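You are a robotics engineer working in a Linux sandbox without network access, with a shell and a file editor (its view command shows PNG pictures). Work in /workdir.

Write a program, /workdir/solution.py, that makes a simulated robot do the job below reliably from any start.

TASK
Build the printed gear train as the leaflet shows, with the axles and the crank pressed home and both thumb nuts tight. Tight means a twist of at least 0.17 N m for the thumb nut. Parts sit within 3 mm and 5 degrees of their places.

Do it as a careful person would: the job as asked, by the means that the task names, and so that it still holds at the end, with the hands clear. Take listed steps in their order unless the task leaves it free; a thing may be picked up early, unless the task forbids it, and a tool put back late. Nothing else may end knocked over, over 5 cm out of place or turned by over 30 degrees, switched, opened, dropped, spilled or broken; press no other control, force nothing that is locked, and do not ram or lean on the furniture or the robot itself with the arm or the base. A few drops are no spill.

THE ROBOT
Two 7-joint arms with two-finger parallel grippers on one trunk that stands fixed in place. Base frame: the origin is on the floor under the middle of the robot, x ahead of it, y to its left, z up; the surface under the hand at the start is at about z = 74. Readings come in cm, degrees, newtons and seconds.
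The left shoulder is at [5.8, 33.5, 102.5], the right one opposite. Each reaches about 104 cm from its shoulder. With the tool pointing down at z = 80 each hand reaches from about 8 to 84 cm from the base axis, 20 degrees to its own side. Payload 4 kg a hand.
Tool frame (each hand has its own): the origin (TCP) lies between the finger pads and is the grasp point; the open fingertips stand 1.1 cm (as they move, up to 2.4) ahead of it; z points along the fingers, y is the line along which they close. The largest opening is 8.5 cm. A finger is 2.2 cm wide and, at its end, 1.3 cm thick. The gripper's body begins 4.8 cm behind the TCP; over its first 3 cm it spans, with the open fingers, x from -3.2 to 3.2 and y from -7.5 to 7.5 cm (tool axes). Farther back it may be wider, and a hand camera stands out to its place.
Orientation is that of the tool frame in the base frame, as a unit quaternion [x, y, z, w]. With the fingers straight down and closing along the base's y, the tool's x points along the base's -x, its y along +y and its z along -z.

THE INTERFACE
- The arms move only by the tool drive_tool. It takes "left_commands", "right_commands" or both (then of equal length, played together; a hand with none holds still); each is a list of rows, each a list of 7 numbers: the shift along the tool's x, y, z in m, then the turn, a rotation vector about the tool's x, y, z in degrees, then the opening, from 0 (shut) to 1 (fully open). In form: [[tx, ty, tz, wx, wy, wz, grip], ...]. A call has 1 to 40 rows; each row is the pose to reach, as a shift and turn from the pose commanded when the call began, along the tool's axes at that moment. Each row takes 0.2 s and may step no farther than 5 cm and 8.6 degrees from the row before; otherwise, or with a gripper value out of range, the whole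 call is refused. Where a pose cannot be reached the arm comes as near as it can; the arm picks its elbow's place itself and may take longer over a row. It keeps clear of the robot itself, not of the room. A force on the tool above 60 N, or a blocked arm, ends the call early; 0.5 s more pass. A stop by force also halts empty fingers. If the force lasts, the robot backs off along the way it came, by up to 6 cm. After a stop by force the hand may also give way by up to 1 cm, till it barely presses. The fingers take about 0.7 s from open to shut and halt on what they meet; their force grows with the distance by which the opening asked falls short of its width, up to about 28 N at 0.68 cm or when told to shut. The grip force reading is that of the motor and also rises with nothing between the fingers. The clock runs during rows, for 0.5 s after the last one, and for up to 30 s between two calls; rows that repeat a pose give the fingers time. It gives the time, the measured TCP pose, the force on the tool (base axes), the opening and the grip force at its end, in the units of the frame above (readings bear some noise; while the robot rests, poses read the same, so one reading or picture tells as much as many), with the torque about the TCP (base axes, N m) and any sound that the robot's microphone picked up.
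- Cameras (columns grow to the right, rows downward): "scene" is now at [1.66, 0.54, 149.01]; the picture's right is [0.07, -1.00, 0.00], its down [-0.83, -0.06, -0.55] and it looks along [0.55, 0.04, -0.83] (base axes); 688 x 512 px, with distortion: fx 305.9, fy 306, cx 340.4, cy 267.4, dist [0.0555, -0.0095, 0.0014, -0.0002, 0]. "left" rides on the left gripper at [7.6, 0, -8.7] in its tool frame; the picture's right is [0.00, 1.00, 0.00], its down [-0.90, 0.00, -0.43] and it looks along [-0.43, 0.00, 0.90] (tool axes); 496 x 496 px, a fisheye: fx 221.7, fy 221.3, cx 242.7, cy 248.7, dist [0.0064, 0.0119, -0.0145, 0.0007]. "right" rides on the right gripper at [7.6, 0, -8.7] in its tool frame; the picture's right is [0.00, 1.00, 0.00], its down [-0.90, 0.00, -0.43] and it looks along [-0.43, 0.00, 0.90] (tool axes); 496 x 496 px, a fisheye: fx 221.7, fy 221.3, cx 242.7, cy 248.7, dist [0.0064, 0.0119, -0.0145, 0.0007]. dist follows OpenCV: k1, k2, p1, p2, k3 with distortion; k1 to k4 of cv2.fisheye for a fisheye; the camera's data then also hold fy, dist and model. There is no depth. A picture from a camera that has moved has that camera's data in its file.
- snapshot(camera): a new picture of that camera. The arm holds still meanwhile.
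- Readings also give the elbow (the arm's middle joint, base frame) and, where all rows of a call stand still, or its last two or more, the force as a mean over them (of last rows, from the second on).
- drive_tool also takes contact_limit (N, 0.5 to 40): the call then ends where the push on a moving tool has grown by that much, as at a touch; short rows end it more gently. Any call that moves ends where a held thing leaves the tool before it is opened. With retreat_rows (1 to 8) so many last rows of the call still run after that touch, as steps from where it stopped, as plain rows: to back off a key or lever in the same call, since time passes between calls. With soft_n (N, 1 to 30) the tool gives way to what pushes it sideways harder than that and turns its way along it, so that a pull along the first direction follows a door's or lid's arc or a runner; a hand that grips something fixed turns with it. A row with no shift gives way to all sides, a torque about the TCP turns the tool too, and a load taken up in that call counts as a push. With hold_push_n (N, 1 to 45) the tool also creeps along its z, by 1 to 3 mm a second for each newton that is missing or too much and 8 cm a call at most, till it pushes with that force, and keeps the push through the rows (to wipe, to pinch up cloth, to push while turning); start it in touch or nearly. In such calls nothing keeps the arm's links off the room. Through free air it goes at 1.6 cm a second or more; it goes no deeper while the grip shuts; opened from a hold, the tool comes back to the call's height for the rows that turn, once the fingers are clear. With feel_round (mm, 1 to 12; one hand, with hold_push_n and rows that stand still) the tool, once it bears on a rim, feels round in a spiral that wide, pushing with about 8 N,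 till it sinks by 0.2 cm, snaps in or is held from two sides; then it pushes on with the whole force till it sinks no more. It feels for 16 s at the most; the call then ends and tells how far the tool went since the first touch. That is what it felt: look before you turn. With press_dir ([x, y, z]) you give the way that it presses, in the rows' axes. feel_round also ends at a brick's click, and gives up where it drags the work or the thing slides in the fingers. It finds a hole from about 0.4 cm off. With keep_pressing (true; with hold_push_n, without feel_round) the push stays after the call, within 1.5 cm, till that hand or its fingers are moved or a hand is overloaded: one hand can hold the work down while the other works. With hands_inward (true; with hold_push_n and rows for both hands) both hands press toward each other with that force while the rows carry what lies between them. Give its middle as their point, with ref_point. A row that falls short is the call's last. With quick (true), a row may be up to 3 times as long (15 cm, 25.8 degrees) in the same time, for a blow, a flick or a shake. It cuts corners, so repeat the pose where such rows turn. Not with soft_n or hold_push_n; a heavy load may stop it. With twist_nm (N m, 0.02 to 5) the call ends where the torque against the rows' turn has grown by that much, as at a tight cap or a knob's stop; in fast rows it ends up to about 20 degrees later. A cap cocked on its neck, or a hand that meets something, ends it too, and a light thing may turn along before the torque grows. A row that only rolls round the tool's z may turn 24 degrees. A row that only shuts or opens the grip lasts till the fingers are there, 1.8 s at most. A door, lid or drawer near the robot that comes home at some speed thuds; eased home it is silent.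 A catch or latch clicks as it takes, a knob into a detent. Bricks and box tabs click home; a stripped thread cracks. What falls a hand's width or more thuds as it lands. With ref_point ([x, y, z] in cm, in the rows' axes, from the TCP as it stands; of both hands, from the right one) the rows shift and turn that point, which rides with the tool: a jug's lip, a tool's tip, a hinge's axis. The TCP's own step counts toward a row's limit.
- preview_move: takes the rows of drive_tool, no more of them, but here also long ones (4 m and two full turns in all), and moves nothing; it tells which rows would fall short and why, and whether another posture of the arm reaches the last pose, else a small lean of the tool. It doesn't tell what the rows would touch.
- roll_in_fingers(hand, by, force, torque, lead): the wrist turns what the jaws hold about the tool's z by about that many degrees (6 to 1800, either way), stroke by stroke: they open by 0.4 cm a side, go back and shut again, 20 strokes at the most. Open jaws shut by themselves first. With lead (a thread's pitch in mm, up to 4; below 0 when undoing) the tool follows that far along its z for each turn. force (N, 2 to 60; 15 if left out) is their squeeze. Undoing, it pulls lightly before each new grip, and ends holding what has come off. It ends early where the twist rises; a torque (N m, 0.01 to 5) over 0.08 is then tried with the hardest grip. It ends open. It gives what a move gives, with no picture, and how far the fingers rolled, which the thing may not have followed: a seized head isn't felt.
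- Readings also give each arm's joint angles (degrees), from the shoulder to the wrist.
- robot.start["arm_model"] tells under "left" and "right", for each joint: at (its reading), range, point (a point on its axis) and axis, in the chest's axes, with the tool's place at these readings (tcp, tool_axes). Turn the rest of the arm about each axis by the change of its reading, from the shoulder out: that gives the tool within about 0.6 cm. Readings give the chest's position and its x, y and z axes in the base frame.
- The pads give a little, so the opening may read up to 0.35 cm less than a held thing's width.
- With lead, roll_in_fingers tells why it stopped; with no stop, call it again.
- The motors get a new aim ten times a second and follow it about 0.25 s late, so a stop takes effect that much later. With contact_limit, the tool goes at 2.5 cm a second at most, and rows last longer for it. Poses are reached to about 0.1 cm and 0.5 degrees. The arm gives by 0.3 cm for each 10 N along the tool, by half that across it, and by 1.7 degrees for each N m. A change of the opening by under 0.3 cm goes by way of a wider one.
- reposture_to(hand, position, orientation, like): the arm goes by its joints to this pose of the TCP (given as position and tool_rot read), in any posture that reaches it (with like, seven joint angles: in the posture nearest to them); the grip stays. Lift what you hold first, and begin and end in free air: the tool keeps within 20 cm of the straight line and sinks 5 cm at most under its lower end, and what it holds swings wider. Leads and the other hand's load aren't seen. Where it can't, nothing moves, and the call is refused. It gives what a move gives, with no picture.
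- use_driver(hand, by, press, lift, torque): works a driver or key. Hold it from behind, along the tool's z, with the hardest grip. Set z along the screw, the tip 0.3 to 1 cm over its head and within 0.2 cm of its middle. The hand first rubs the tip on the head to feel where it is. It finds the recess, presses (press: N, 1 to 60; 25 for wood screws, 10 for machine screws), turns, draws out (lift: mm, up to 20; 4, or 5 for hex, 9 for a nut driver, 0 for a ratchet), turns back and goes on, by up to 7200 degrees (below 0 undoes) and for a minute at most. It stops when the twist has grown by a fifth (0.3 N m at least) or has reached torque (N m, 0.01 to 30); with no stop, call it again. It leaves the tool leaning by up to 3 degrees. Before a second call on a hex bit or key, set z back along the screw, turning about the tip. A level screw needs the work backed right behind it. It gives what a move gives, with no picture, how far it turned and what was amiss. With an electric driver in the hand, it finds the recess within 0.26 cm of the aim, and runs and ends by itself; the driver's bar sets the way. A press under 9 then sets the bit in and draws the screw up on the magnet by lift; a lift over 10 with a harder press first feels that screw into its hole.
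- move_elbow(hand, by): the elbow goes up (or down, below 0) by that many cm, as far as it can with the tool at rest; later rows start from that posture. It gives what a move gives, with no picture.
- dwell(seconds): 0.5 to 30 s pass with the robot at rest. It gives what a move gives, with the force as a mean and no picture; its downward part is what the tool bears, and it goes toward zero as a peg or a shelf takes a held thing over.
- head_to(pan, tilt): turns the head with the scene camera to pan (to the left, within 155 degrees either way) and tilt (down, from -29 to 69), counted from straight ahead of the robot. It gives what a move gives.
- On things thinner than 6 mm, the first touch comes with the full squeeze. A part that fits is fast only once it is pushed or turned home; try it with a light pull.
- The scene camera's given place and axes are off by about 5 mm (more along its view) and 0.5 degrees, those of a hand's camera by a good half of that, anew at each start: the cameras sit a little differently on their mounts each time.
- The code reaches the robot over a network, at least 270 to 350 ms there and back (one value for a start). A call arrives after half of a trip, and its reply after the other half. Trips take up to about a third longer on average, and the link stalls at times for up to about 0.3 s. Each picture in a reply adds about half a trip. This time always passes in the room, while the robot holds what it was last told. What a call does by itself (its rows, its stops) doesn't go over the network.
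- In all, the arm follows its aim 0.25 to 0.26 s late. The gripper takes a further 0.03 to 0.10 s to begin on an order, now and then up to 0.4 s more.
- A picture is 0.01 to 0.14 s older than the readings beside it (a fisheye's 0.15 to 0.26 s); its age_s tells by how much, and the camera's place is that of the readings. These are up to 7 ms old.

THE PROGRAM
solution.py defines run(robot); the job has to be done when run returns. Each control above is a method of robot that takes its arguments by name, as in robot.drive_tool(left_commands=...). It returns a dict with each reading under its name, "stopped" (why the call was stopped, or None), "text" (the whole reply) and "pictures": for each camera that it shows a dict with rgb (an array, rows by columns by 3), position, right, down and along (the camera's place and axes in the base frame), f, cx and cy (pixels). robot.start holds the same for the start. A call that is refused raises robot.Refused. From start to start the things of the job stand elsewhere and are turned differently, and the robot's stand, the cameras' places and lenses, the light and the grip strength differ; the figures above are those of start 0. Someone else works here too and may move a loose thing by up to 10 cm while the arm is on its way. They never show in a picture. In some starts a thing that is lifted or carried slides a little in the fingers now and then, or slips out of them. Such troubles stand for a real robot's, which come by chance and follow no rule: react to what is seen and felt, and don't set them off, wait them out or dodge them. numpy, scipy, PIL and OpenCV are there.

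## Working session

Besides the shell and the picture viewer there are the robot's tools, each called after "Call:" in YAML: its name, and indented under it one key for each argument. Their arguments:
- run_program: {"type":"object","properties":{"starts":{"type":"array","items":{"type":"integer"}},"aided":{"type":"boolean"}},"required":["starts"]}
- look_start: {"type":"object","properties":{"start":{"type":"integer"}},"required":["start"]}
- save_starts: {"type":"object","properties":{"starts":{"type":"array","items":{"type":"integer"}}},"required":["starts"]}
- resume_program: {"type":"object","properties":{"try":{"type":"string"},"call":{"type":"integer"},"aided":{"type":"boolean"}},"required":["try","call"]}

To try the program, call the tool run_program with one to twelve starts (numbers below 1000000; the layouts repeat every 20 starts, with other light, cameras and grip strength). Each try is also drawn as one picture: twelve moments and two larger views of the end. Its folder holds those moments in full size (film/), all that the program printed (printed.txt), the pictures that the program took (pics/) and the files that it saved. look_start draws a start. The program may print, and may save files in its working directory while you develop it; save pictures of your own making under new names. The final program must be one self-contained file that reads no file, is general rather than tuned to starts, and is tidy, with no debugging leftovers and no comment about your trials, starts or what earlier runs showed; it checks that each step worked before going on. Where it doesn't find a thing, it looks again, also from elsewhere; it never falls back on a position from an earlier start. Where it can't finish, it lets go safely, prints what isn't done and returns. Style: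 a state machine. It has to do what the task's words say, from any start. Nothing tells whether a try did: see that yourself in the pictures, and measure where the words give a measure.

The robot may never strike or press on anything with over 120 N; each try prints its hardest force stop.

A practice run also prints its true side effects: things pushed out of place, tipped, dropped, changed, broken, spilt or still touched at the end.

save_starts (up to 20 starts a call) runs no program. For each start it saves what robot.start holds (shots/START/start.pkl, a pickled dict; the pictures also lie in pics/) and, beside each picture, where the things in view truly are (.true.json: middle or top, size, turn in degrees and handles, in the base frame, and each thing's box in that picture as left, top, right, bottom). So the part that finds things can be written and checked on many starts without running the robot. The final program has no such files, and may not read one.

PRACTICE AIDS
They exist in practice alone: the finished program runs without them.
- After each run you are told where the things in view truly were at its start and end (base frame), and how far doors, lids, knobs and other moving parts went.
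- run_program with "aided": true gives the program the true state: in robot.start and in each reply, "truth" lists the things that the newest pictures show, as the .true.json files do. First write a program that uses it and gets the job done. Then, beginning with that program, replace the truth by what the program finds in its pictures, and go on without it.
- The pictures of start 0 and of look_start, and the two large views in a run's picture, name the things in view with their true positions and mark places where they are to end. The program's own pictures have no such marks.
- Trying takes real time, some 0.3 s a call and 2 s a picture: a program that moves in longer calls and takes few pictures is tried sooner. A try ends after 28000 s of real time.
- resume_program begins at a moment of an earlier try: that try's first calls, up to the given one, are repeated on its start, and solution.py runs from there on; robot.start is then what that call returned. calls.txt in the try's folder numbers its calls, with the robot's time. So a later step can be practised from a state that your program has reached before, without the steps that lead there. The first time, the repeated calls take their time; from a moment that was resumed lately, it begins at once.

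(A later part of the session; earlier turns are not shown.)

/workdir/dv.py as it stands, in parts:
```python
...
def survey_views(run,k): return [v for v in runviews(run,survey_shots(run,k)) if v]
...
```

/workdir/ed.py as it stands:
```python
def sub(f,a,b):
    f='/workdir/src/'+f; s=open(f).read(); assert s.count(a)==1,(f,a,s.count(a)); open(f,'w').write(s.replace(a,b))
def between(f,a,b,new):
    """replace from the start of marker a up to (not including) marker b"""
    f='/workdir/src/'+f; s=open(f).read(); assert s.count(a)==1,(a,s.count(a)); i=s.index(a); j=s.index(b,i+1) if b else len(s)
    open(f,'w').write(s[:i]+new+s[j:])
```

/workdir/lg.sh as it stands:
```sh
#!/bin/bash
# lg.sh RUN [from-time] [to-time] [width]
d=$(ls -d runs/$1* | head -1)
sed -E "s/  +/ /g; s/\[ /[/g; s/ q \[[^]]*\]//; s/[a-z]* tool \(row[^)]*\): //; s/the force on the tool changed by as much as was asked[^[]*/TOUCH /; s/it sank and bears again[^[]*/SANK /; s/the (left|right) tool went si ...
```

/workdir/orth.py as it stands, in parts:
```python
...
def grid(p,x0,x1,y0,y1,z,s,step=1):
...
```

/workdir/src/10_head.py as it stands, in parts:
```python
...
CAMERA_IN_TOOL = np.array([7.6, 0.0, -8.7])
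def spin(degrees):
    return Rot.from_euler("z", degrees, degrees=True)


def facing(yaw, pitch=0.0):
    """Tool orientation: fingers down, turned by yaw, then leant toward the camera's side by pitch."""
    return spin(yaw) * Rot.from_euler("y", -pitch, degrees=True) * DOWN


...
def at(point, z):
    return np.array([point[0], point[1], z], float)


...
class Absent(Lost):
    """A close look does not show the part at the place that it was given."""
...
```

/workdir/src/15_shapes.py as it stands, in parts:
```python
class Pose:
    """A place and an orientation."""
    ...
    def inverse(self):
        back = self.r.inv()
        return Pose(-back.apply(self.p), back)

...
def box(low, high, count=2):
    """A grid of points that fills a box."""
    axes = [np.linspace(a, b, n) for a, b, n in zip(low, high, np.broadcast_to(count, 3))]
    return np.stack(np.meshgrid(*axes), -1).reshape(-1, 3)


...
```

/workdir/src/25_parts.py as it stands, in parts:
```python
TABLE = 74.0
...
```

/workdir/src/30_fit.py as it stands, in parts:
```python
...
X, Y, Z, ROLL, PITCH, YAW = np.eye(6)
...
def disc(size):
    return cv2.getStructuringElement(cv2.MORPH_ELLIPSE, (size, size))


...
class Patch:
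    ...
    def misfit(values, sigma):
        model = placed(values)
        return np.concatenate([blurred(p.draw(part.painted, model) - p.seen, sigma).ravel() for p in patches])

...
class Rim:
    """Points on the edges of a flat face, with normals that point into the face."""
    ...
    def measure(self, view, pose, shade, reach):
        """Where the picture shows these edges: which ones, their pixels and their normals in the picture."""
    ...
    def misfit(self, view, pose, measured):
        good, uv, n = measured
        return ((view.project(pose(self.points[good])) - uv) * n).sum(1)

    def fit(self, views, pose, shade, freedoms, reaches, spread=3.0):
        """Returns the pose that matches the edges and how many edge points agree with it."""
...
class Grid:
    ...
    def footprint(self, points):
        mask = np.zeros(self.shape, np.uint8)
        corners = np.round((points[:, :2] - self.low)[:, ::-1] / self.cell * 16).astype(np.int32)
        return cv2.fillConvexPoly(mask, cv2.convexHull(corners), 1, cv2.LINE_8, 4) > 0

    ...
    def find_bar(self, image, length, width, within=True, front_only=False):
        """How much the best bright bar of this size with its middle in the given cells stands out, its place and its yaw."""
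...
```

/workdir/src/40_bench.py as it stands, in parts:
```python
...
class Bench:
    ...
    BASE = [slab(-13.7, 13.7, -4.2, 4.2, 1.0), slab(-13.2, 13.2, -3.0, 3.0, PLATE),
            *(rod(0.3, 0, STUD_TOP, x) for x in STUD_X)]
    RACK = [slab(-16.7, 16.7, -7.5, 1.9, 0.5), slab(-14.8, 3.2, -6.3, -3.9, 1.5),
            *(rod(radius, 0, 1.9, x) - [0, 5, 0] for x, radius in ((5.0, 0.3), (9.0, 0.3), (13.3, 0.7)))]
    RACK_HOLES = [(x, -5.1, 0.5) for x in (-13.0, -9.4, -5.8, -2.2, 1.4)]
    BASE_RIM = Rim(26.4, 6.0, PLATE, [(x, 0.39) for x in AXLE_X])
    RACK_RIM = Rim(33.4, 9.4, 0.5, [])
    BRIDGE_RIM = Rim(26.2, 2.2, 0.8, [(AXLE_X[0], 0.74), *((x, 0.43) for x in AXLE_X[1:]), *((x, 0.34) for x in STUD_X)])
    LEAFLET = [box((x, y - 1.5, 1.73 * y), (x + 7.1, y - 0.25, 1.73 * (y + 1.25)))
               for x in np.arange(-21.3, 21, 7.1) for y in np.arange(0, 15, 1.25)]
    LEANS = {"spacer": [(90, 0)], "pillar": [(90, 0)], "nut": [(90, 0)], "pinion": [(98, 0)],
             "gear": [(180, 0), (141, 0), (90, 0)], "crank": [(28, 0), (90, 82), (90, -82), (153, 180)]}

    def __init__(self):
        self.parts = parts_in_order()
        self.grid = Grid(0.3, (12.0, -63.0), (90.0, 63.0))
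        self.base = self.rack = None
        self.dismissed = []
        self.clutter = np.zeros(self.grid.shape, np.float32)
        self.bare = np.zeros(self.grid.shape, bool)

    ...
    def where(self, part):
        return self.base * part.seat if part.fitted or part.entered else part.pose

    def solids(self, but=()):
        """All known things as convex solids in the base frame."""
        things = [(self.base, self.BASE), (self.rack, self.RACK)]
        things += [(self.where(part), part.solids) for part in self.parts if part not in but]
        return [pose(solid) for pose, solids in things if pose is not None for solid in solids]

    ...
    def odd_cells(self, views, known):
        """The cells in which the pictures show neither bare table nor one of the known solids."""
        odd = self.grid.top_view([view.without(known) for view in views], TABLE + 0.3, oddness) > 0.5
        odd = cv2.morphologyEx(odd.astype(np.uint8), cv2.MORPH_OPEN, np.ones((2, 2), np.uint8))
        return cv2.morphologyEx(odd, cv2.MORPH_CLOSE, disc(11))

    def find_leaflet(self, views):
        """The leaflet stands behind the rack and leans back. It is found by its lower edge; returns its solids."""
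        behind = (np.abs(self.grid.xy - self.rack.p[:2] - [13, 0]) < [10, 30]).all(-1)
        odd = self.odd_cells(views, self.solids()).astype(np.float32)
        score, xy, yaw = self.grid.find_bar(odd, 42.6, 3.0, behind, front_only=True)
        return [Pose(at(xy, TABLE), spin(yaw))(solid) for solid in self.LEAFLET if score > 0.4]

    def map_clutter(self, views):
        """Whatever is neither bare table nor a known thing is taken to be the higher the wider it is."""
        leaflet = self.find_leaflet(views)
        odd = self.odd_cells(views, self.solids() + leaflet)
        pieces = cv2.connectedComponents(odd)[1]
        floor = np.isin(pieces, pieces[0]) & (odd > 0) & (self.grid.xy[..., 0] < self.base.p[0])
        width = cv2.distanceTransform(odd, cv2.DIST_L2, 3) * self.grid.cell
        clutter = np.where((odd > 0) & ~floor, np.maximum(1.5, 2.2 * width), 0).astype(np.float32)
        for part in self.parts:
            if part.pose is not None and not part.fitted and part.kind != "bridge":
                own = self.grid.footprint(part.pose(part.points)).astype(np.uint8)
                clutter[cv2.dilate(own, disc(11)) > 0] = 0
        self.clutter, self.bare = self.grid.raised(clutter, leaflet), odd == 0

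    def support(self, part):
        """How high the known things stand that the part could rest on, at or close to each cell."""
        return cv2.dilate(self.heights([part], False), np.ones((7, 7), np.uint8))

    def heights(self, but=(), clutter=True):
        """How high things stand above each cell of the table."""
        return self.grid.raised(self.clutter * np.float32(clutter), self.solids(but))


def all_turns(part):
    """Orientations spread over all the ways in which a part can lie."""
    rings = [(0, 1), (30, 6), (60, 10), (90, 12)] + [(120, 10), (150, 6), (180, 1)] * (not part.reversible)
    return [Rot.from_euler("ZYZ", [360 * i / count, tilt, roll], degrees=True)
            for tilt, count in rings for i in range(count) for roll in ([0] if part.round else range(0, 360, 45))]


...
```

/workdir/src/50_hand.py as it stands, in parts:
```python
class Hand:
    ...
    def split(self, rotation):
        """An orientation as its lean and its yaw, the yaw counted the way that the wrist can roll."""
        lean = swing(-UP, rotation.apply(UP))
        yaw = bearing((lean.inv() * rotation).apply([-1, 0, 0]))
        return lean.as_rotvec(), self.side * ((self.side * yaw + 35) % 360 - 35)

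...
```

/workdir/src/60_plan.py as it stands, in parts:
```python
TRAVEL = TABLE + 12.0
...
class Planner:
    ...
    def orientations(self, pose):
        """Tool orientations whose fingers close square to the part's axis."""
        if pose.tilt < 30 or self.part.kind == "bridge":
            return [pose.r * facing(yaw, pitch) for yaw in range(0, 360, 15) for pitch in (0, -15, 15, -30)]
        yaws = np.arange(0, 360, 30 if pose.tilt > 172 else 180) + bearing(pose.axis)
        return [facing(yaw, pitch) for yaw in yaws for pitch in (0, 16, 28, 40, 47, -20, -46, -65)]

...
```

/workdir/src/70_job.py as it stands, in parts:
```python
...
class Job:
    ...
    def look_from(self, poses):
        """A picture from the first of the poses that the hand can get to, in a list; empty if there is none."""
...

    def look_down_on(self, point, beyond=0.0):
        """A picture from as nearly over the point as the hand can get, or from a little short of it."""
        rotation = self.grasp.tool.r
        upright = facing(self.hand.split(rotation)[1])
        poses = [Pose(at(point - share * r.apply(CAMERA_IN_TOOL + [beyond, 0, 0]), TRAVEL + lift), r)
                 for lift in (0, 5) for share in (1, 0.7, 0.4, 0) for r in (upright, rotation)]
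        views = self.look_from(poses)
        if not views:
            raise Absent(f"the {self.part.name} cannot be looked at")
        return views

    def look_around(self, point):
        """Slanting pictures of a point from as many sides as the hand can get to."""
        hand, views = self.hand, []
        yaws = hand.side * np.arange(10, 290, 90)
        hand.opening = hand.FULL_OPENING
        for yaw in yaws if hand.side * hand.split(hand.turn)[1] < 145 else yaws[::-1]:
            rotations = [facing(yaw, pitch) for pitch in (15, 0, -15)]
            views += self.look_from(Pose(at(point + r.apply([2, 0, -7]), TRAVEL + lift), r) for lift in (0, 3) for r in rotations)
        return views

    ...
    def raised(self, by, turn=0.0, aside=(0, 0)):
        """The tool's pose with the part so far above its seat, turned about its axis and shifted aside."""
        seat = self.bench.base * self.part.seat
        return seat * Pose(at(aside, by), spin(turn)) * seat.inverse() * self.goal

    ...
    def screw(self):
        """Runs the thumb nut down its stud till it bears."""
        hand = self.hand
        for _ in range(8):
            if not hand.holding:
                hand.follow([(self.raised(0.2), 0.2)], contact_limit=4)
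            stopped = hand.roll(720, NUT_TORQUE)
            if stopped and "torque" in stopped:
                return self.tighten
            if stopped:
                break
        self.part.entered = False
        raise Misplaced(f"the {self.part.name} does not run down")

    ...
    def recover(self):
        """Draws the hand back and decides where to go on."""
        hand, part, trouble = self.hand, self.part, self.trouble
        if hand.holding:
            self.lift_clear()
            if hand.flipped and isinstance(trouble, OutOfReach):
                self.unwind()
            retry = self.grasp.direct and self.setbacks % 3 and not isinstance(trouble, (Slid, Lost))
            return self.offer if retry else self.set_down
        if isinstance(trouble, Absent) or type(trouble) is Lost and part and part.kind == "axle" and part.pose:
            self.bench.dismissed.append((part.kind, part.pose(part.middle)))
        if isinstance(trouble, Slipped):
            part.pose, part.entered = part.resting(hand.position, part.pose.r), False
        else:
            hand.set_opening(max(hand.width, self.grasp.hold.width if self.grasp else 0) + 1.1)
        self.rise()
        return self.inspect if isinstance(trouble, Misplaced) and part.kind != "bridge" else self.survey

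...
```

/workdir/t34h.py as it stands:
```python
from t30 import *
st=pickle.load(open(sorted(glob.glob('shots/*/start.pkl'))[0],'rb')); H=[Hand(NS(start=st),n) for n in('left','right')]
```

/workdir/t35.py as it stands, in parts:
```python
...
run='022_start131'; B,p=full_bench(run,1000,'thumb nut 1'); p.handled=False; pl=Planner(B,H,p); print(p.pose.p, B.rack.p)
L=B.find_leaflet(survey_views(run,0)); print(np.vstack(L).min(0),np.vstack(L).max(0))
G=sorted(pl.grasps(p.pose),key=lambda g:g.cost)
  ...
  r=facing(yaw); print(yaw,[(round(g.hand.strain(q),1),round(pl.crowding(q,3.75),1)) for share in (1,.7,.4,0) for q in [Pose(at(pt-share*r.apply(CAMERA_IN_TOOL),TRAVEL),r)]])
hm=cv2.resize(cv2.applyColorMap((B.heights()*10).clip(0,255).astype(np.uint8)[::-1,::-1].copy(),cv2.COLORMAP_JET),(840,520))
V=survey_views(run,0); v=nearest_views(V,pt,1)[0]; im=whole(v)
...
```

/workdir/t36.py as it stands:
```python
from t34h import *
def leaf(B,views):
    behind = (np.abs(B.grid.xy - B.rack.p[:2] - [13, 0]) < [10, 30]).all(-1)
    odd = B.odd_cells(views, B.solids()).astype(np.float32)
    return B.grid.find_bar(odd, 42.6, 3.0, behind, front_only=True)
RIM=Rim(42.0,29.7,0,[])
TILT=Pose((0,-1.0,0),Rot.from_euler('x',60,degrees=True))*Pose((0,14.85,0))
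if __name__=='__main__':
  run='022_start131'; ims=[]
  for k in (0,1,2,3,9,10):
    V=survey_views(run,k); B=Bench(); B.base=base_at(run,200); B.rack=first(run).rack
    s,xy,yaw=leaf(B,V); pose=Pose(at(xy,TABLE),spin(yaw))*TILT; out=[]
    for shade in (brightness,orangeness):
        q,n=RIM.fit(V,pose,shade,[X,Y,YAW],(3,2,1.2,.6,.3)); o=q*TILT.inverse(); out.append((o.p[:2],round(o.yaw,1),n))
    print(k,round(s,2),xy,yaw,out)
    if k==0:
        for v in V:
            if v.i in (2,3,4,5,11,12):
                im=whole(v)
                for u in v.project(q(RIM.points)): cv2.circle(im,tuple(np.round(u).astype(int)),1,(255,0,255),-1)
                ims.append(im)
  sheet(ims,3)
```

View /workdir/v/a.png

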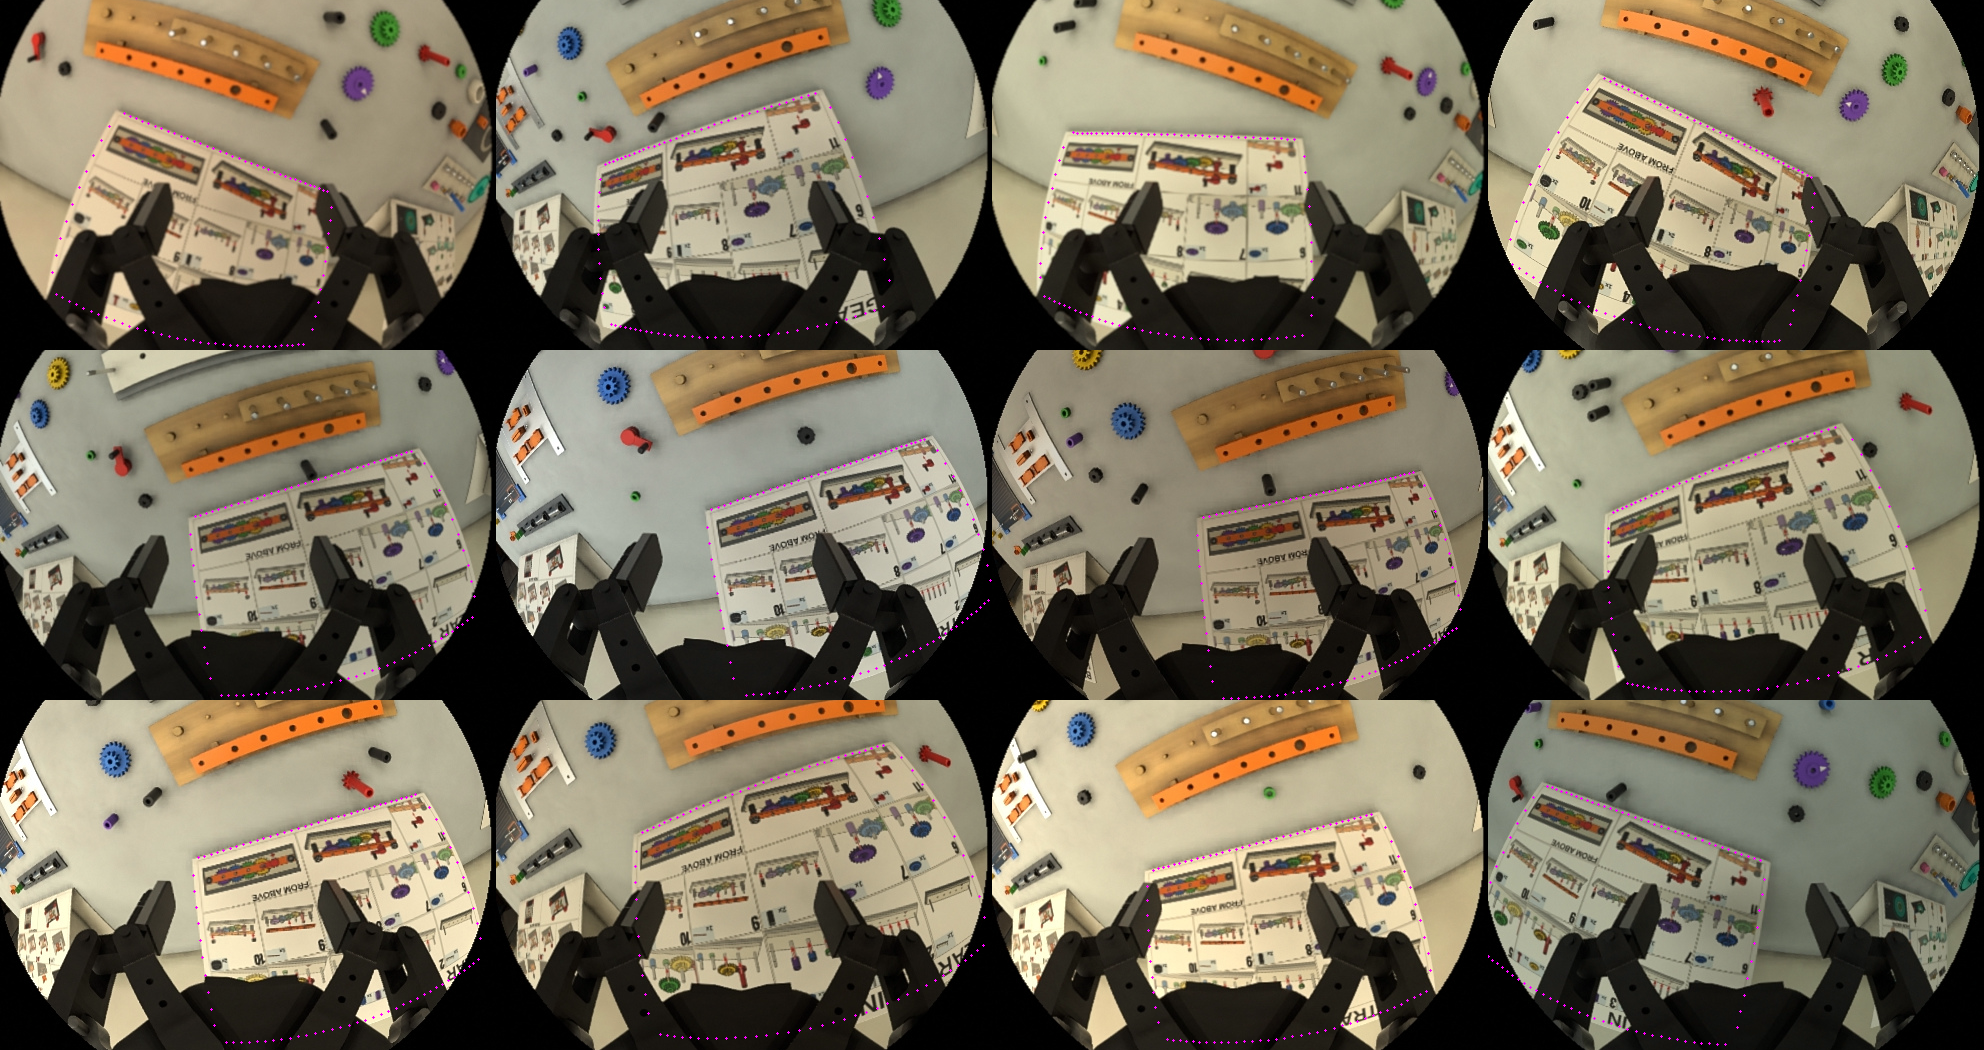

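```bash
cd /workdir && cat > t38.py <<'E'
from t36 import *
D=[]
for run,xy,yaw in (('022_start131',(62.52,-16.83),-87.5),('022_start135',(67.08,-9.45),-88),('022_start123',(68.67,5.81),-72.8),('022_start122',(67.95,-21.65),-90.4)):
    D.append((survey_views(run,0),Pose(at(xy,TABLE),spin(yaw))*Pose((0,-1,0))))
for w in (41.5,42,42.5,43,43.5):
  row=[]
  for s in (57,60,62,65,68):
    R=Rim(w,29.7,0,[]); T=Pose((0,0,0),Rot.from_euler('x',s,degrees=True))*Pose((0,14.85,0)); n=0
    for V,p in D:
        q,_=R.fit(V,p*T,brightness,[X,Y,YAW],(1.2,.6,.3),10.)
        for v in V:
            m=R.measure(v,q,brightness,.3); e=R.misfit(v,q,m); side=(np.abs(R.normals[:,0])>0.5)[m[0]]; n+=(np.abs(e[side])<.6).sum()
    row.append(n)
  print(w,row)
E
python3 t38.py
```

```text
41.5 [np.int64(71), np.int64(66), np.int64(78), np.int64(62), np.int64(57)]
42 [np.int64(60), np.int64(64), np.int64(66), np.int64(88), np.int64(81)]
42.5 [np.int64(65), np.int64(96), np.int64(97), np.int64(88), np.int64(68)]
43 [np.int64(61), np.int64(82), np.int64(75), np.int64(70), np.int64(49)]
43.5 [np.int64(50), np.int64(63), np.int64(68), np.int64(65), np.int64(52)]
```

```bash
cd /workdir && cat ed.py && cat > e1.py <<'E'
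from ed import *
sub('40_bench.py','''    LEAFLET = [box((x, y - 1.5, 1.73 * y), (x + 7.1, y - 0.25, 1.73 * (y + 1.25)))
               for x in np.arange(-21.3, 21, 7.1) for y in np.arange(0, 15, 1.25)]
''','''    LEAFLET_RIM = Rim(42.5, 29.7, 0.0, [])
    LEAFLET_FACE = Pose((0, -1, 0), Rot.from_euler("x", 61, degrees=True)) * Pose((0, 14.85, 0))
    LEAFLET = [box((x, y - 1.3, 1.8 * y), (x + 7.2, y - 0.1, 1.8 * (y + 1.2)))
               for x in np.arange(-21.6, 21, 7.2) for y in np.arange(0, 14, 1.2)]
''')
sub('40_bench.py','''        self.dismissed = []
''','''        self.leaflet, self.dismissed = [], []
''')
between('40_bench.py','    def find_leaflet','    def support','''    def find_leaflet(self, views):
        """The leaflet stands behind the rack and leans back. It is found by its lower edge; returns its solids."""
        behind = (np.abs(self.grid.xy - self.rack.p[:2] - [13, 0]) < [10, 30]).all(-1)
        odd = self.odd_cells(views, self.solids()).astype(np.float32)
        score, xy, yaw = self.grid.find_bar(odd, 42.6, 3.0, behind, front_only=True)
        if score < 0.4:
            return []
        face = Pose(at(xy, TABLE), spin(yaw)) * self.LEAFLET_FACE
        face = self.LEAFLET_RIM.fit(views, face, brightness, [X, Y, YAW], (3.0, 2.0, 1.2, 0.6, 0.3), 10.0)[0]
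        return [(face * self.LEAFLET_FACE.inverse())(solid) for solid in self.LEAFLET]

    def map_clutter(self, views):
        """Whatever is neither bare table nor a known thing is taken to be the higher the wider it is."""
        self.leaflet = self.leaflet or self.find_leaflet(views)
        odd = self.odd_cells(views, self.solids() + self.leaflet)
        pieces = cv2.connectedComponents(odd)[1]
        floor = np.isin(pieces, pieces[0]) & (odd > 0) & (self.grid.xy[..., 0] < self.base.p[0])
        width = cv2.distanceTransform(odd, cv2.DIST_L2, 3) * self.grid.cell
        self.clutter = np.where((odd > 0) & ~floor, np.maximum(1.5, 2.2 * width), 0).astype(np.float32)
        for part in self.parts:
            if part.pose is not None and not part.fitted and part.kind != "bridge":
                own = self.grid.footprint(part.pose(part.points)).astype(np.uint8)
                self.clutter[cv2.dilate(own, disc(11)) > 0] = 0
        self.bare = odd == 0

''')
E
python3 e1.py; grep -n "heights(" src/[0-9]*.py
```

```text
def sub(f,a,b):
    f='/workdir/src/'+f; s=open(f).read(); assert s.count(a)==1,(f,a,s.count(a)); open(f,'w').write(s.replace(a,b))
def between(f,a,b,new):
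    """replace from the start of marker a up to (not including) marker b"""
    f='/workdir/src/'+f; s=open(f).read(); assert s.count(a)==1,(a,s.count(a)); i=s.index(a); j=s.index(b,i+1) if b else len(s)
    open(f,'w').write(s[:i]+new+s[j:])
src/40_bench.py:202:        possible = (self.heights([part], False)[flat] > 0).mean() < 0.3 and (part.reversible or resting.axis @ free.axis > -0.5)
src/40_bench.py:293:        heights, holes, shafts, found = self.heights([part], False), self.rack(self.RACK_HOLES), Shafts(views, point), []
src/40_bench.py:354:        return cv2.dilate(self.heights([part], False), np.ones((7, 7), np.uint8))
src/40_bench.py:356:    def heights(self, but=(), clutter=True):
src/60_plan.py:41:        self.known, heights = bench.heights([part], False), bench.heights([part])
```

```bash
cd /workdir && cat > e1.py <<'E'
from ed import *
sub('40_bench.py','self.heights([part], False)[flat]','self.heights(part)[flat]')
sub('40_bench.py','= self.heights([part], False), self.rack','= self.heights(part), self.rack')
sub('40_bench.py','cv2.dilate(self.heights([part], False), np','cv2.dilate(self.heights(part), np')
between('40_bench.py','    def heights(self','\n\ndef all_turns','''    def heights(self, part):
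        """How high the base, the rack and the other parts stand above each cell of the table."""
        return self.grid.raised(np.zeros(self.grid.shape, np.float32), self.solids(part))
''')
sub('40_bench.py','def solids(self, but=()):','def solids(self, but=None):')
sub('40_bench.py','if part not in but]','if part is not but]')
sub('60_plan.py','''        self.known, heights = bench.heights([part], False), bench.heights([part])
        self.near, self.wide = (cv2.dilate(heights, disc(size)) for size in (3, 9))
''','''        self.known = bench.grid.raised(bench.heights(part), bench.leaflet)
        self.near, self.wide = (cv2.dilate(np.maximum(self.known, bench.clutter), disc(size)) for size in (3, 9))
''')
sub('60_plan.py','for pitch in (0, -15, 15, -30)]','for pitch in (0, -15, 15, -30, 30)]')
between('70_job.py','    def look_down_on','    def look_around','''    def look_down_on(self, point, beyond=0.0):
        """A picture from as nearly over the point as the hand can get, or from a little short of it."""
        rotation = self.grasp.tool.r
        yaw = self.hand.split(rotation)[1]
        choices = [[facing(yaw), rotation], *([facing(yaw + turn), facing(yaw - turn)] for turn in (45, 90, 135, 180))]
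        views = self.look_from(Pose(at(point - share * r.apply(CAMERA_IN_TOOL + [beyond, 0, 0]), TRAVEL + lift), r)
                               for shares in ((1, 0.7, 0.4), (0,)) for rotations in choices
                               for lift in (0, 5) for share in shares for r in rotations)
        if not views:
            raise Absent(f"the {self.part.name} cannot be looked at")
        return views

''')
sub('70_job.py','''            if stopped and "torque" in stopped:
                return self.tighten
            if stopped:
                break
        self.part.entered = False
''','''            if stopped and "N m" in stopped:
                return self.tighten
            if stopped:
                break
        self.part.pose, self.part.entered = self.bench.base * self.part.seat, False
''')
E
python3 e1.py; grep -h "roll_in_fingers" runs/02[012]*/log.txt | sed -E 's/.* q \[[^]]*\] *//; s/[0-9.]+/N/g' | sort | uniq -c
```

```text
    172 ['fingers rolled: N', 'strokes: N']
      5 ['stops so far: N, the hardest at N N', 'fingers rolled: N', 'strokes: N']
      1 it turns too hard, or the strokes slip, at about N N m ['fingers rolled: N', 'strokes: N']
     61 the twist at the wrist rose to the torque asked for ['fingers rolled: N', 'strokes: N']
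      2 the twist at the wrist rose to the torque asked for ['stops so far: N, the hardest at N N', 'fingers rolled: N', 'strokes: N']
```

```bash
cd /workdir && cat > e1.py <<'E'
from ed import *
sub('70_job.py','''if stopped and "N m" in stopped:''','''if stopped and ("torque" in stopped or "too hard" in stopped):''')
sub('70_job.py','''            self.bench.dismissed.append((part.kind, part.pose(part.middle)))
''','''            self.bench.dismissed.append((part.kind, part.pose(part.middle)))
        if isinstance(trouble, Absent):
            part.pose = None
''')
E
python3 e1.py; sed -i 's/L=B.find_leaflet(survey_views(run,0))/L=B.leaflet/; s/(B.heights()\*10)/(np.maximum(pl.known,B.clutter)*10)/' t35.py; python3 t35.py | head -16; ./lg.sh 022_start122 478 660 210 | grep -v "snap\|^[0-9. ]*[lr] 15 "
```

```text
[65.69  8.21 74.  ] [53.95 -6.95 74.  ]
[ 60.3  -38.71  74.  ] [76.55  5.07 99.92]
left 270 15 3.7 strain 1.8 [-0.38, -0.38, 0.58]
left 270 30 4.4 strain 1.8 [-0.37, -0.37, 0.07]
left 75 -30 5.7 strain 0.2 [-0.37, -0.37, 15.81]
left 255 30 7.1 strain 1.6 [-0.37, -0.37, 15.81]
left 60 -30 7.7 strain 1.3 [-0.37, 0.03, 16.09]
left 240 30 8.8 strain 2.4 [-0.37, 0.03, 16.09]
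left 90 -30 23.2 strain 0.0 [0.66, 0.66, 3.82]
left 255 15 29.9 strain 1.6 [-0.38, 11.12, 16.33]
left 90 0 39.2 strain 0.0 [7.79, 14.15, 16.31]
left 75 0 39.3 strain 0.1 [14.05, 16.21, 18.21]
left 105 0 39.4 strain 0.2 [9.19, 9.95, 12.11]
left 60 0 39.5 strain 0.3 [14.05, 14.05, 16.89]
best left 270 15 11.679663251628586
0 [(inf, np.float64(39.0)), (np.float64(2.7), np.float64(39.0)), (np.float64(2.0), np.float64(39.0)), (np.float64(1.1), np.float64(39.0))]
 482.6 r 26 [40.74 -4.9 85.29] F [0.7 0.2 0.1] M [-0.01 0.01 0. ] w 2.89 
 485.1 r 5 {cl: 4} [41.04 -4.54 84.43] F [0. -0.3 -0.2] M [-0.01 -0.03 0.03] w 2.89 
 485.1 base [41.06 -8.46 74. ] -90.45 true [] held [-0.21 -0. 3.21] [142.8 109.58 0. ] goal [41.09 -4.51 79.16]
 485.1 == enter yellow gear
 487.9 r 10 {cl: 2.5} [41.1 -4.52 83.51] F [0.2 -0.4 0.4] M [-0.01 -0.01 0.04] w 2.89 
 487.9 GAP enter yellow gear 4.35
 487.9 == lower yellow gear
 490.8 r 10 {cl: 5} [41.11 -4.5 80.35] F [-0.6 -2.7 1.1] M [-0.07 0.01 -0.03] w 2.89 
 494.8 r 4 {cl: 4.5} [41.09 -4.49 80.4 ] F [1.1 -2.5 -1.6] M [-0.09 -0.02 -0.03] w 2.89 
 496.1 r 2 [41.08 -4.48 80.44] F [-0.2 -2.8 0. ] M [-0.12 0.01 0. ] w 2.89 
 497.6 r 16 {cl: 2.8} [41.07 -4.49 80.43] F [0.2 -1.7 -0.6] M [-0.07 -0.02 0.02] w 2.89 stopped in row 4 (right hand): TOUCH 
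 497.6 GAP lower yellow gear 1.27
 497.6 == check yellow gear
 499.1 r 2 [41.07 -4.5 80.43] F [0.5 -0.1 1.5] M [0.03 -0.01 0.03] w 3.96 
 500.7 r 4 [41.01 -4.48 85.95] F [-0.1 -0.2 0.4] M [0.01 0.03 0. ] w 3.96 
 500.7 !! TROUBLE Misplaced the yellow gear is not on its seat
 500.7 CHECK yellow gear [0.9 0.74]
 500.7 == recover yellow gear
 502.8 r 2 [40.99 -4.46 85.92] F [-1.1 -0.3 0.7] M [0.02 -0.02 0.02] w 4.97 
 502.8 == inspect yellow gear
 504.5 r 4 [39.16 -12.1 86. ] F [0.3 0.5 -0.3] M [0.01 -0.02 -0.02] w 4.97 
 517.6 found [41.08 -4.6 77.85] 0.0 -178.7 true None
 517.6 cpu 3.9
 517.6 == pick yellow gear
 527.3 r 20 [41.11 -4.63 82.07] F [-1.6 0.1 0.2] M [-0.01 -0.02 -0.01] w 4.23 
 529.3 r 6 {cl: 4} [41.15 -4.53 80.29] F [0.5 -0.1 0.1] M [0.04 0.01 0. ] w 4.23 
 530.9 r 2 [41.12 -4.54 80.3 ] F [-1.1 -2.3 -0.2] M [-0.04 0.04 0. ] w 2.85 
 532.6 r 4 {cl: 6} [41.12 -4.53 81.56] F [0.6 -1.7 -1.2] M [-0.09 -0.04 0.02] w 2.85 
 532.6 grasp right (2.92, 1.0, 0.0, 90.0, True) 0 True 0.2
 532.6 == offer yellow gear
 535.3 r 9 [41.08 -4.69 85.32] F [-0.3 -0.4 -0.1] M [-0.03 -0.01 0.01] w 2.85 
 537.5 r 4 {cl: 4} [41.01 -4.38 84.64] F [0.1 -1. -0.1] M [-0.01 -0.01 0. ] w 2.85 
 538.6 r 1 [41.03 -4.43 84.6 ] F [0.8 -0.7 0.4] M [0.03 -0.03 -0.03] w 2.85 
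 538.6 base [41.04 -8.45 74. ] -90.37 true [] held [-0.2 -0. 3.35] [-142.8 109.58 0. ] goal [41.07 -4.5 79.3 ]
 538.6 == enter yellow gear
 541.4 r 10 {cl: 2.5} [41.2 -4.54 83.67] F [0.3 -0.3 0.3] M [-0.02 0.01 0.01] w 2.85 
 541.4 GAP enter yellow gear 4.37
 541.4 == lower yellow gear
 544.3 r 10 {cl: 5} [41.11 -4.57 80.46] F [0.1 0. 0.6] M [-0.04 -0.01 -0.02] w 2.85 
 546.7 r 1 {cl: 4.5} [41.1 -4.58 80.45] F [2.8 -3.4 0. ] M [-0.18 -0.09 0.02] w 2.85 
 547.9 r 2 [41.09 -4.59 80.47] F [0.8 -3. -1.4] M [-0.12 -0.07 0.02] w 2.85 
 549.6 r 16 {cl: 2.8} [41.09 -4.58 80.47] F [1.7 -3. 1.2] M [-0.1 -0.08 -0.02] w 2.85 stopped in row 4 (right hand): TOUCH 
 550.8 r 2 {cl: 4.5} [41.08 -4.55 80.47] F [3.4 -3. -1.7] M [-0.17 -0.14 -0.01] w 2.85 
 551.8 r 1 [41.09 -4.54 80.48] F [2.6 -4.1 -0.3] M [-0.16 -0.12 0.04] w 2.85 
 553.8 r 16 {cl: 2.8} [41.1 -4.56 80.47] F [1.5 -2.4 0.3] M [-0.12 -0.09 0.02] w 2.85 stopped in row 6 (right hand): TOUCH 
 554.8 r 1 {cl: 4.5} [41.08 -4.54 80.47] F [2. -3.3 -2.2] M [-0.2 -0.11 0.02] w 2.85 
 556.0 r 2 [41.14 -4.54 80.48] F [3.5 -4.8 -1.5] M [-0.18 -0.1 0.02] w 2.85 
 557.5 r 16 {cl: 2.8} [41.13 -4.53 80.48] F [2.1 -2.5 0.3] M [-0.1 -0.03 0.02] w 2.85 stopped in row 3 (right hand): TOUCH 
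 558.6 r 1 {cl: 4.5} [41.12 -4.54 80.48] F [2.4 -4.4 -0.6] M [-0.22 -0.16 0.01] w 2.85 
 559.9 r 2 [41.06 -4.53 80.48] F [2.4 -4.1 -1.8] M [-0.15 -0.12 0.03] w 2.85 
 561.4 r 16 {cl: 2.8} [41.07 -4.54 80.48] F [1.2 -3.7 0. ] M [-0.11 -0.1 -0.03] w 2.85 stopped in row 3 (right hand): TOUCH 
 562.4 r 1 {cl: 4.5} [41.01 -4.52 80.5 ] F [3.8 -4.9 -0.2] M [-0.2 -0.16 -0.02] w 2.85 
 563.4 r 1 [41.07 -4.44 80.49] F [3.7 -4.4 0. ] M [-0.24 -0.15 -0.01] w 2.85 
 565.1 r 16 {cl: 2.8} [41.06 -4.43 80.49] F [1.7 -3.3 0.7] M [-0.09 -0.09 -0.03] w 2.85 stopped in row 4 (right hand): TOUCH 
 566.2 r 1 {cl: 4.5} [41.06 -4.46 80.49] F [3. -3.6 -0.3] M [-0.14 -0.12 0.02] w 2.85 
 567.2 r 1 [41.09 -4.45 80.48] F [3.5 -3. -0.3] M [-0.13 -0.18 -0.03] w 2.85 
 568.9 r 16 {cl: 2.8} [41.08 -4.45 80.48] F [1.6 -2.1 -0.7] M [-0.07 -0.1 0.01] w 2.85 stopped in row 4 (right hand): TOUCH 
 569.9 r 1 {cl: 4.5} [41.08 -4.45 80.48] F [3.3 -3.4 -0.2] M [-0.12 -0.13 0.03] w 2.85 
 570.9 r 1 [41.1 -4.48 80.49] F [4.2 -2. -1.3] M [-0.11 -0.12 0.01] w 2.85 
 572.5 r 16 {cl: 2.8} [41.08 -4.48 80.49] F [2.1 -1.4 -0.7] M [-0.09 -0.1 0.04] w 2.85 stopped in row 3 (right hand): TOUCH 
 573.5 r 1 {cl: 4.5} [41.06 -4.47 80.49] F [2.6 -2.1 0.6] M [-0.14 -0.1 -0.03] w 2.85 
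 574.6 r 1 [41.03 -4.52 80.49] F [3.7 -3.6 -0.3] M [-0.17 -0.18 -0.01] w 2.85 
 574.6 GAP lower yellow gear 1.19
 574.6 == check yellow gear
 576.4 r 2 [41.03 -4.51 80.49] F [0.4 0.1 -0.7] M [0. 0.01 0. ] w 3.98 
 578.0 r 4 [40.96 -4.33 85.99] F [0.4 0.8 0.5] M [0. 0.02 0. ] w 3.98 
 578.0 !! TROUBLE Misplaced the yellow gear is not on its seat
 578.0 CHECK yellow gear [0.84 0.74]
 578.0 == recover yellow gear
 580.2 r 2 [40.94 -4.31 85.9 ] F [0.1 -0.6 -0.9] M [-0.02 0.01 0.03] w 5.0 
 580.2 == inspect yellow gear
 581.9 r 4 [43.2 -12.01 85.94] F [0. 0.3 -0.7] M [0.03 0. 0.02] w 5.0 
 585.5 r 11 [37.32 -4.03 86.06] F [0.4 -0.2 0. ] M [0. 0.01 0.02] w 8.51 
 594.4 found [41.05 -4.62 77.8 ] 0.0 -177.9 true None
 594.4 cpu 5.3
 594.4 == pick yellow gear
 606.1 r 23 [45.9 -45.94 98.08] F [0.8 0. -0.2] M [0.03 -0.03 0.03] w 8.51 
 610.3 l 17 [40.91 -4.76 82.14] F [-0.3 -0.6 1.2] M [0.02 -0.01 0.04] w 4.28 
 611.4 l 1 [41.07 -4.63 82.18] F [0.7 0.6 0.7] M [0.03 -0.03 0. ] w 4.28 
 613.4 l 6 {cl: 4} [41.07 -4.61 80.07] F [-0.9 -0.3 0. ] M [0.01 -0.01 0.01] w 4.28 
 615.0 l 2 [41.08 -4.6 80.09] F [0.1 -0.4 0.1] M [0.01 0. -0.02] w 2.9 
 616.7 l 4 {cl: 6} [41. -4.59 81.48] F [-0.5 0.4 -1.2] M [-0.01 -0.03 0.01] w 2.9 
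 616.7 grasp left (2.92, 1.0, 0.0, 90.0, True) 0 True 0.9
 616.7 == offer yellow gear
 619.3 l 8 [40.98 -4.76 85.28] F [1. 0.2 0.2] M [-0.03 -0.01 0.01] w 2.9 
 621.8 l 4 {cl: 4} [41.11 -4.7 84.43] F [0.2 0.2 0.4] M [0.01 -0.02 -0.02] w 2.9 
 621.8 base [41.07 -8.42 74. ] -90.39 true [] held [0.04 0. 3.19] [142.8 109.58 0. ] goal [41.09 -4.63 79.14]
 621.8 == enter yellow gear
 624.6 l 10 {cl: 2.5} [41.07 -4.53 83.53] F [0.1 0. 0.5] M [0.03 -0.01 0. ] w 2.9 
 624.6 GAP enter yellow gear 4.39
 624.6 == lower yellow gear
 627.4 l 10 {cl: 5} [41.06 -4.74 80.23] F [0.4 -0.4 -1.3] M [-0.01 -0.01 -0.01] w 2.9 
 631.3 GAP lower yellow gear 0.06
 631.3 == check yellow gear
 632.8 l 2 [41.09 -4.65 79.2 ] F [0.6 0.3 0. ] M [0. 0.01 0.01] w 4.0 
 634.7 l 5 [41.21 -4.69 86.02] F [0.7 -0.5 -0.1] M [0.01 -0.01 -0.01] w 4.0 
 634.7 CHECK yellow gear [0.11 0.91]
 634.7 == choose yellow gear
 634.7 == find green gear
 634.7 == find_standing green gear
 638.9 l 8 [57.18 20. 86.17] F [-0.6 0.5 -0.6] M [0. 0. 0.01] w 4.29 
 642.5 l 7 [57.07 12.27 79.15] F [0.4 1.2 -0.1] M [0.01 0. 0. ] w 4.29 
 642.5 found [57.12 12.36 74.9 ] 0.0 0.0 true None
 642.5 == pick green gear
 645.8 l 6 {cl: 4} [56.99 12.36 77.26] F [0.3 0.2 0. ] M [-0.02 -0.01 -0.01] w 4.29 
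 647.4 l 2 [57.04 12.36 77.3 ] F [0.4 -0.1 1.6] M [0.01 -0.04 -0.03] w 2.93 
 649.0 l 4 {cl: 6} [57.08 12.43 78.61] F [0. -0.1 -0.9] M [-0.01 -0.03 0.01] w 2.93 
 649.0 grasp left (2.92, 1.0, 0.0, 90.0, True) 0 True 0.8
 649.0 == offer green gear
 653.9 l 20 [40.97 -8.47 85.28] F [0. -0.5 -0.6] M [0.01 -0.01 -0.01] w 2.93 
 656.3 l 4 {cl: 4} [41.05 -8.45 84.53] F [-0.4 0.1 0.1] M [0.02 0. 0.04] w 2.93 
 656.3 base [41.05 -8.41 74. ] -90.34 true [] held [-0. 0. 3.3] [127.28 -127.28 0. ] goal [41.05 -8.41 80.15]
 656.3 == enter green gear
 659.1 l 10 {cl: 2.5} [41.07 -8.44 83.66] F [0.4 0.8 0.6] M [0.02 0.01 0. ] w 2.93 
 659.1 GAP enter green gear 3.51
 659.1 == lower green gear
```

View /workdir/v/a.png

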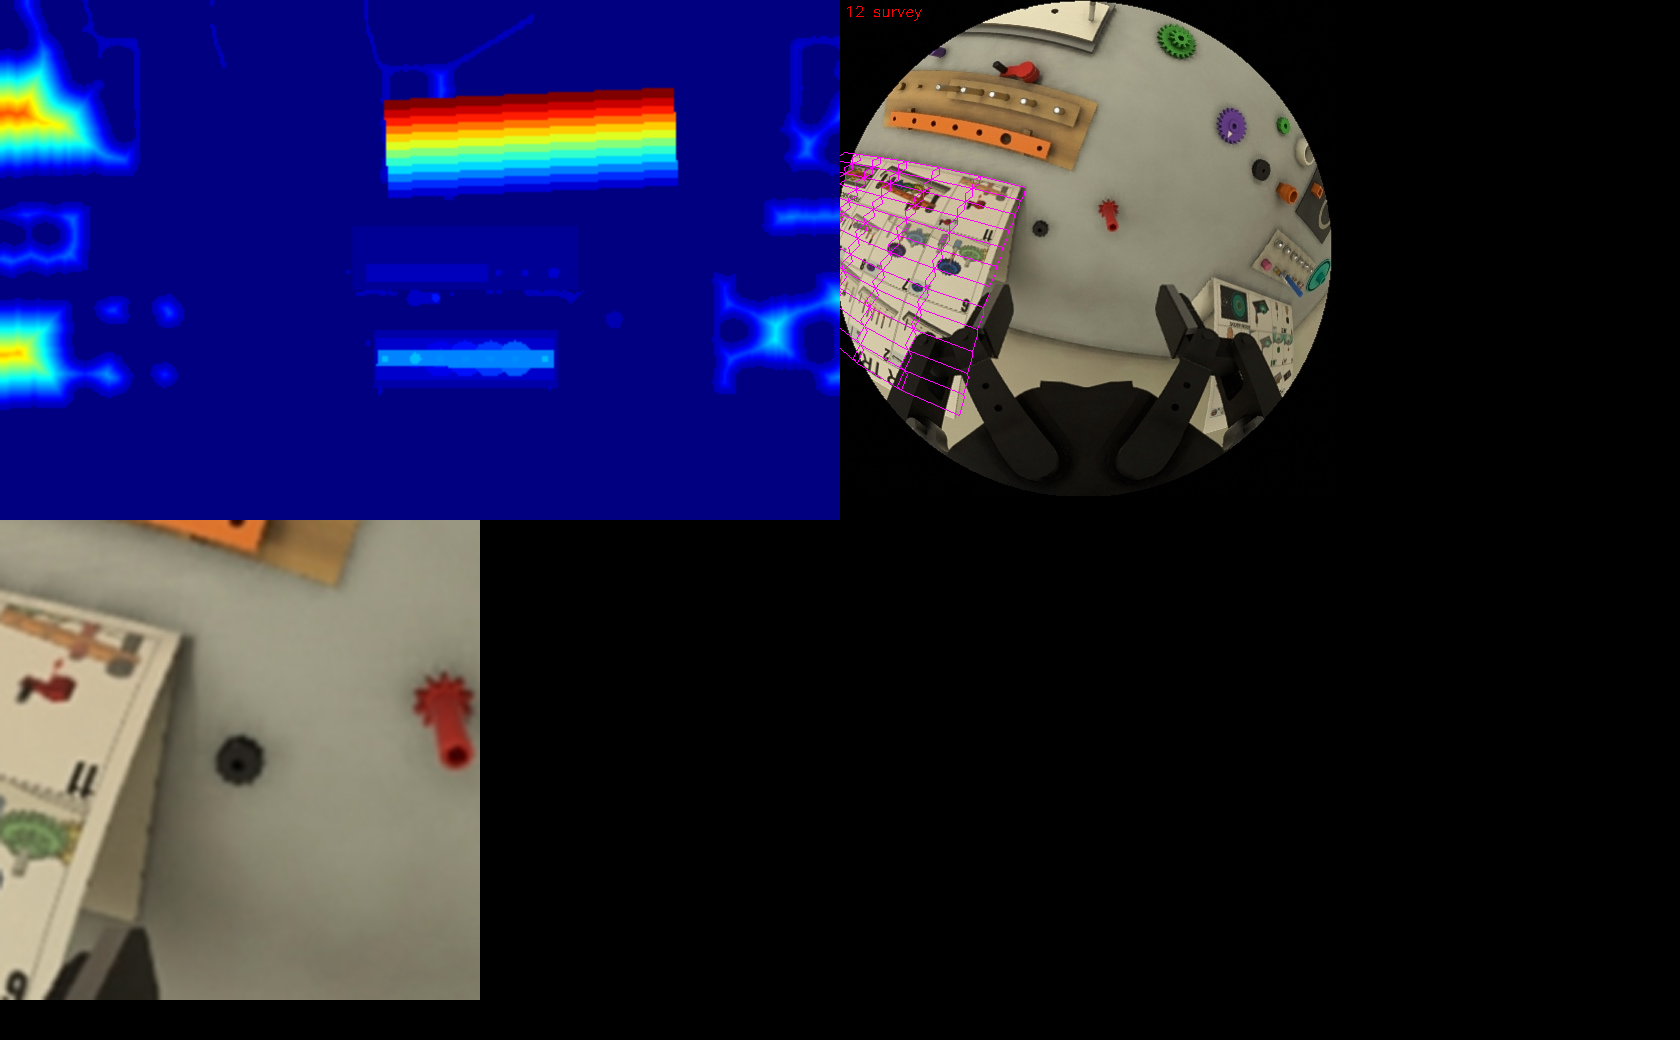

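```bash
cd /workdir && for a in "125 590 633" "127 825 852" "131 590 632" "136 700 739"; do set -- $a; echo "--- $1"; ./lg.sh 022_start$1 $2 $3 150 | grep -v "snap" | sed -n '/base \[/,$p' | cut -c1-130; done
```

```text
--- 125
 619.3 base [43.09 5.82 74. ] -97.92 true [] held [0.03 0. 2.08] [142.8 -109.58 0. ] goal [42.06 -1.58 80.73]
 619.3 == enter output gear
 621.8 l 10 {cl: 2.5} [42.09 -1.58 82.79] F [0. -0.9 0.4] M [-0.01 0. 0. ] w 5.44 stopped in row 8 (left hand): TOUCH 
 626.0 l 4 {push: 3, feel: 4} [42.14 -1.69 81.5 ] F [0.3 -0.5 0.5] M [0. 0.01 0. ] w 5.44 stopped in row 4 (left hand): SANK ['[0.
 626.0 GAP enter output gear 0.77
 626.0 == lower output gear
 627.7 l 10 {cl: 2.8} [42. -1.67 81.4 ] F [1.4 -0.8 -0.6] M [-0.01 -0.03 0. ] w 5.44 stopped in row 5 (left hand): TOUCH 
 629.4 l 6 {cl: 4.5} [42.05 -1.58 81.47] F [0.1 -1.3 -2.1] M [-0.06 0. -0.01] w 5.44 stopped in row 4 (left hand): TOUCH 
 629.4 GAP lower output gear 0.74
 629.4 == check output gear
 630.9 l 2 [42.07 -1.58 81.46] F [0.2 0.1 0.4] M [-0.01 0.01 0.03] w 6.43 
 632.5 l 4 [41.95 -1.68 85.99] F [0.3 0.7 -0.3] M [0.01 -0.01 0.01] w 6.43 
 632.5 !! TROUBLE Misplaced the output gear is not on its seat
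 632.5 CHECK output gear [0.81 0.8 ]
 632.5 == recover output gear
--- 127
 832.6 base [47.55 1.33 74. ] -83.02 true [] held [0.11 0. 3.4 ] [-142.8 109.58 -0. ] goal [47.53 1.44 80.25]
 832.6 == enter green gear
 835.2 l 10 {cl: 2.5} [47.57 1.39 84.17] F [0.3 0.9 0.9] M [0.03 0. -0.01] w 2.84 stopped in row 9 (left hand): TOUCH 
 844.0 l 4 {push: 3, feel: 4} [47.79 1.32 81.14] F [0.8 0.5 1.1] M [0.03 0.02 -0.03] w 2.84 stopped in row 4 (left hand): SANK ['[
 844.0 GAP enter green gear 0.89
 844.0 == lower green gear
 845.9 l 13 {cl: 2.8} [47.6 1.31 81.16] F [0.4 0. 0.4] M [0.01 -0.02 -0.01] w 2.84 stopped in row 5 (left hand): TOUCH 
 847.6 l 4 {cl: 4.5} [47.61 1.39 81.25] F [-0.2 -2.8 -3.5] M [-0.08 -0.06 0.02] w 2.84 
 847.6 GAP lower green gear 1.0
 847.6 == check green gear
 849.4 l 2 [47.62 1.39 81.27] F [-0.2 1.3 0.3] M [0.01 0.04 0.03] w 4.04 
 851.1 l 4 [47.7 1.5 85.98] F [0. -0.2 0.4] M [-0.02 0. -0.02] w 4.04 
 851.1 !! TROUBLE Misplaced the green gear is not on its seat
 851.1 CHECK green gear [0.76 0.77]
 851.1 == recover green gear
--- 131
 616.4 base [36.01 -6.97 74. ] -90.03 true [] held [-0.04 0. 2.2 ] [127.28 -127.28 0. ] goal [36. -14.51 80.85]
 616.4 == enter output gear
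 619.2 l 10 {cl: 2.5} [35.95 -14.54 82.83] F [-0.2 1. 0.2] M [-0.01 -0.02 0.04] w 5.37 stopped in row 10 (left hand): TOUCH 
 623.9 l 4 {push: 3, feel: 4} [35.94 -14.59 81.59] F [0. -0.2 0. ] M [0.01 -0.01 0. ] w 5.37 stopped in row 4 (left hand): SANK ['
 623.9 GAP enter output gear 0.74
 623.9 == lower output gear
 625.7 l 10 {cl: 2.8} [35.96 -14.54 81.52] F [0.4 0.2 -0.9] M [-0.02 -0.01 0. ] w 5.37 stopped in row 5 (left hand): TOUCH 
 627.9 l 6 {cl: 4.5} [36.06 -14.5 81.84] F [0.6 -1.3 -1.7] M [-0.05 -0.01 -0.02] w 5.37 stopped in row 6 (left hand): TOUCH 
 627.9 GAP lower output gear 0.99
 627.9 == check output gear
 629.3 l 2 [36.03 -14.47 81.82] F [0.1 0.2 -0.6] M [0.02 0.01 0.01] w 6.47 
 630.7 l 3 [36. -14.47 86.02] F [0.7 0.2 1.1] M [0.01 0.03 -0.02] w 6.47 
 630.7 !! TROUBLE Misplaced the output gear is not on its seat
 630.7 CHECK output gear [0.72 0.81]
 630.7 == recover output gear
--- 136
```

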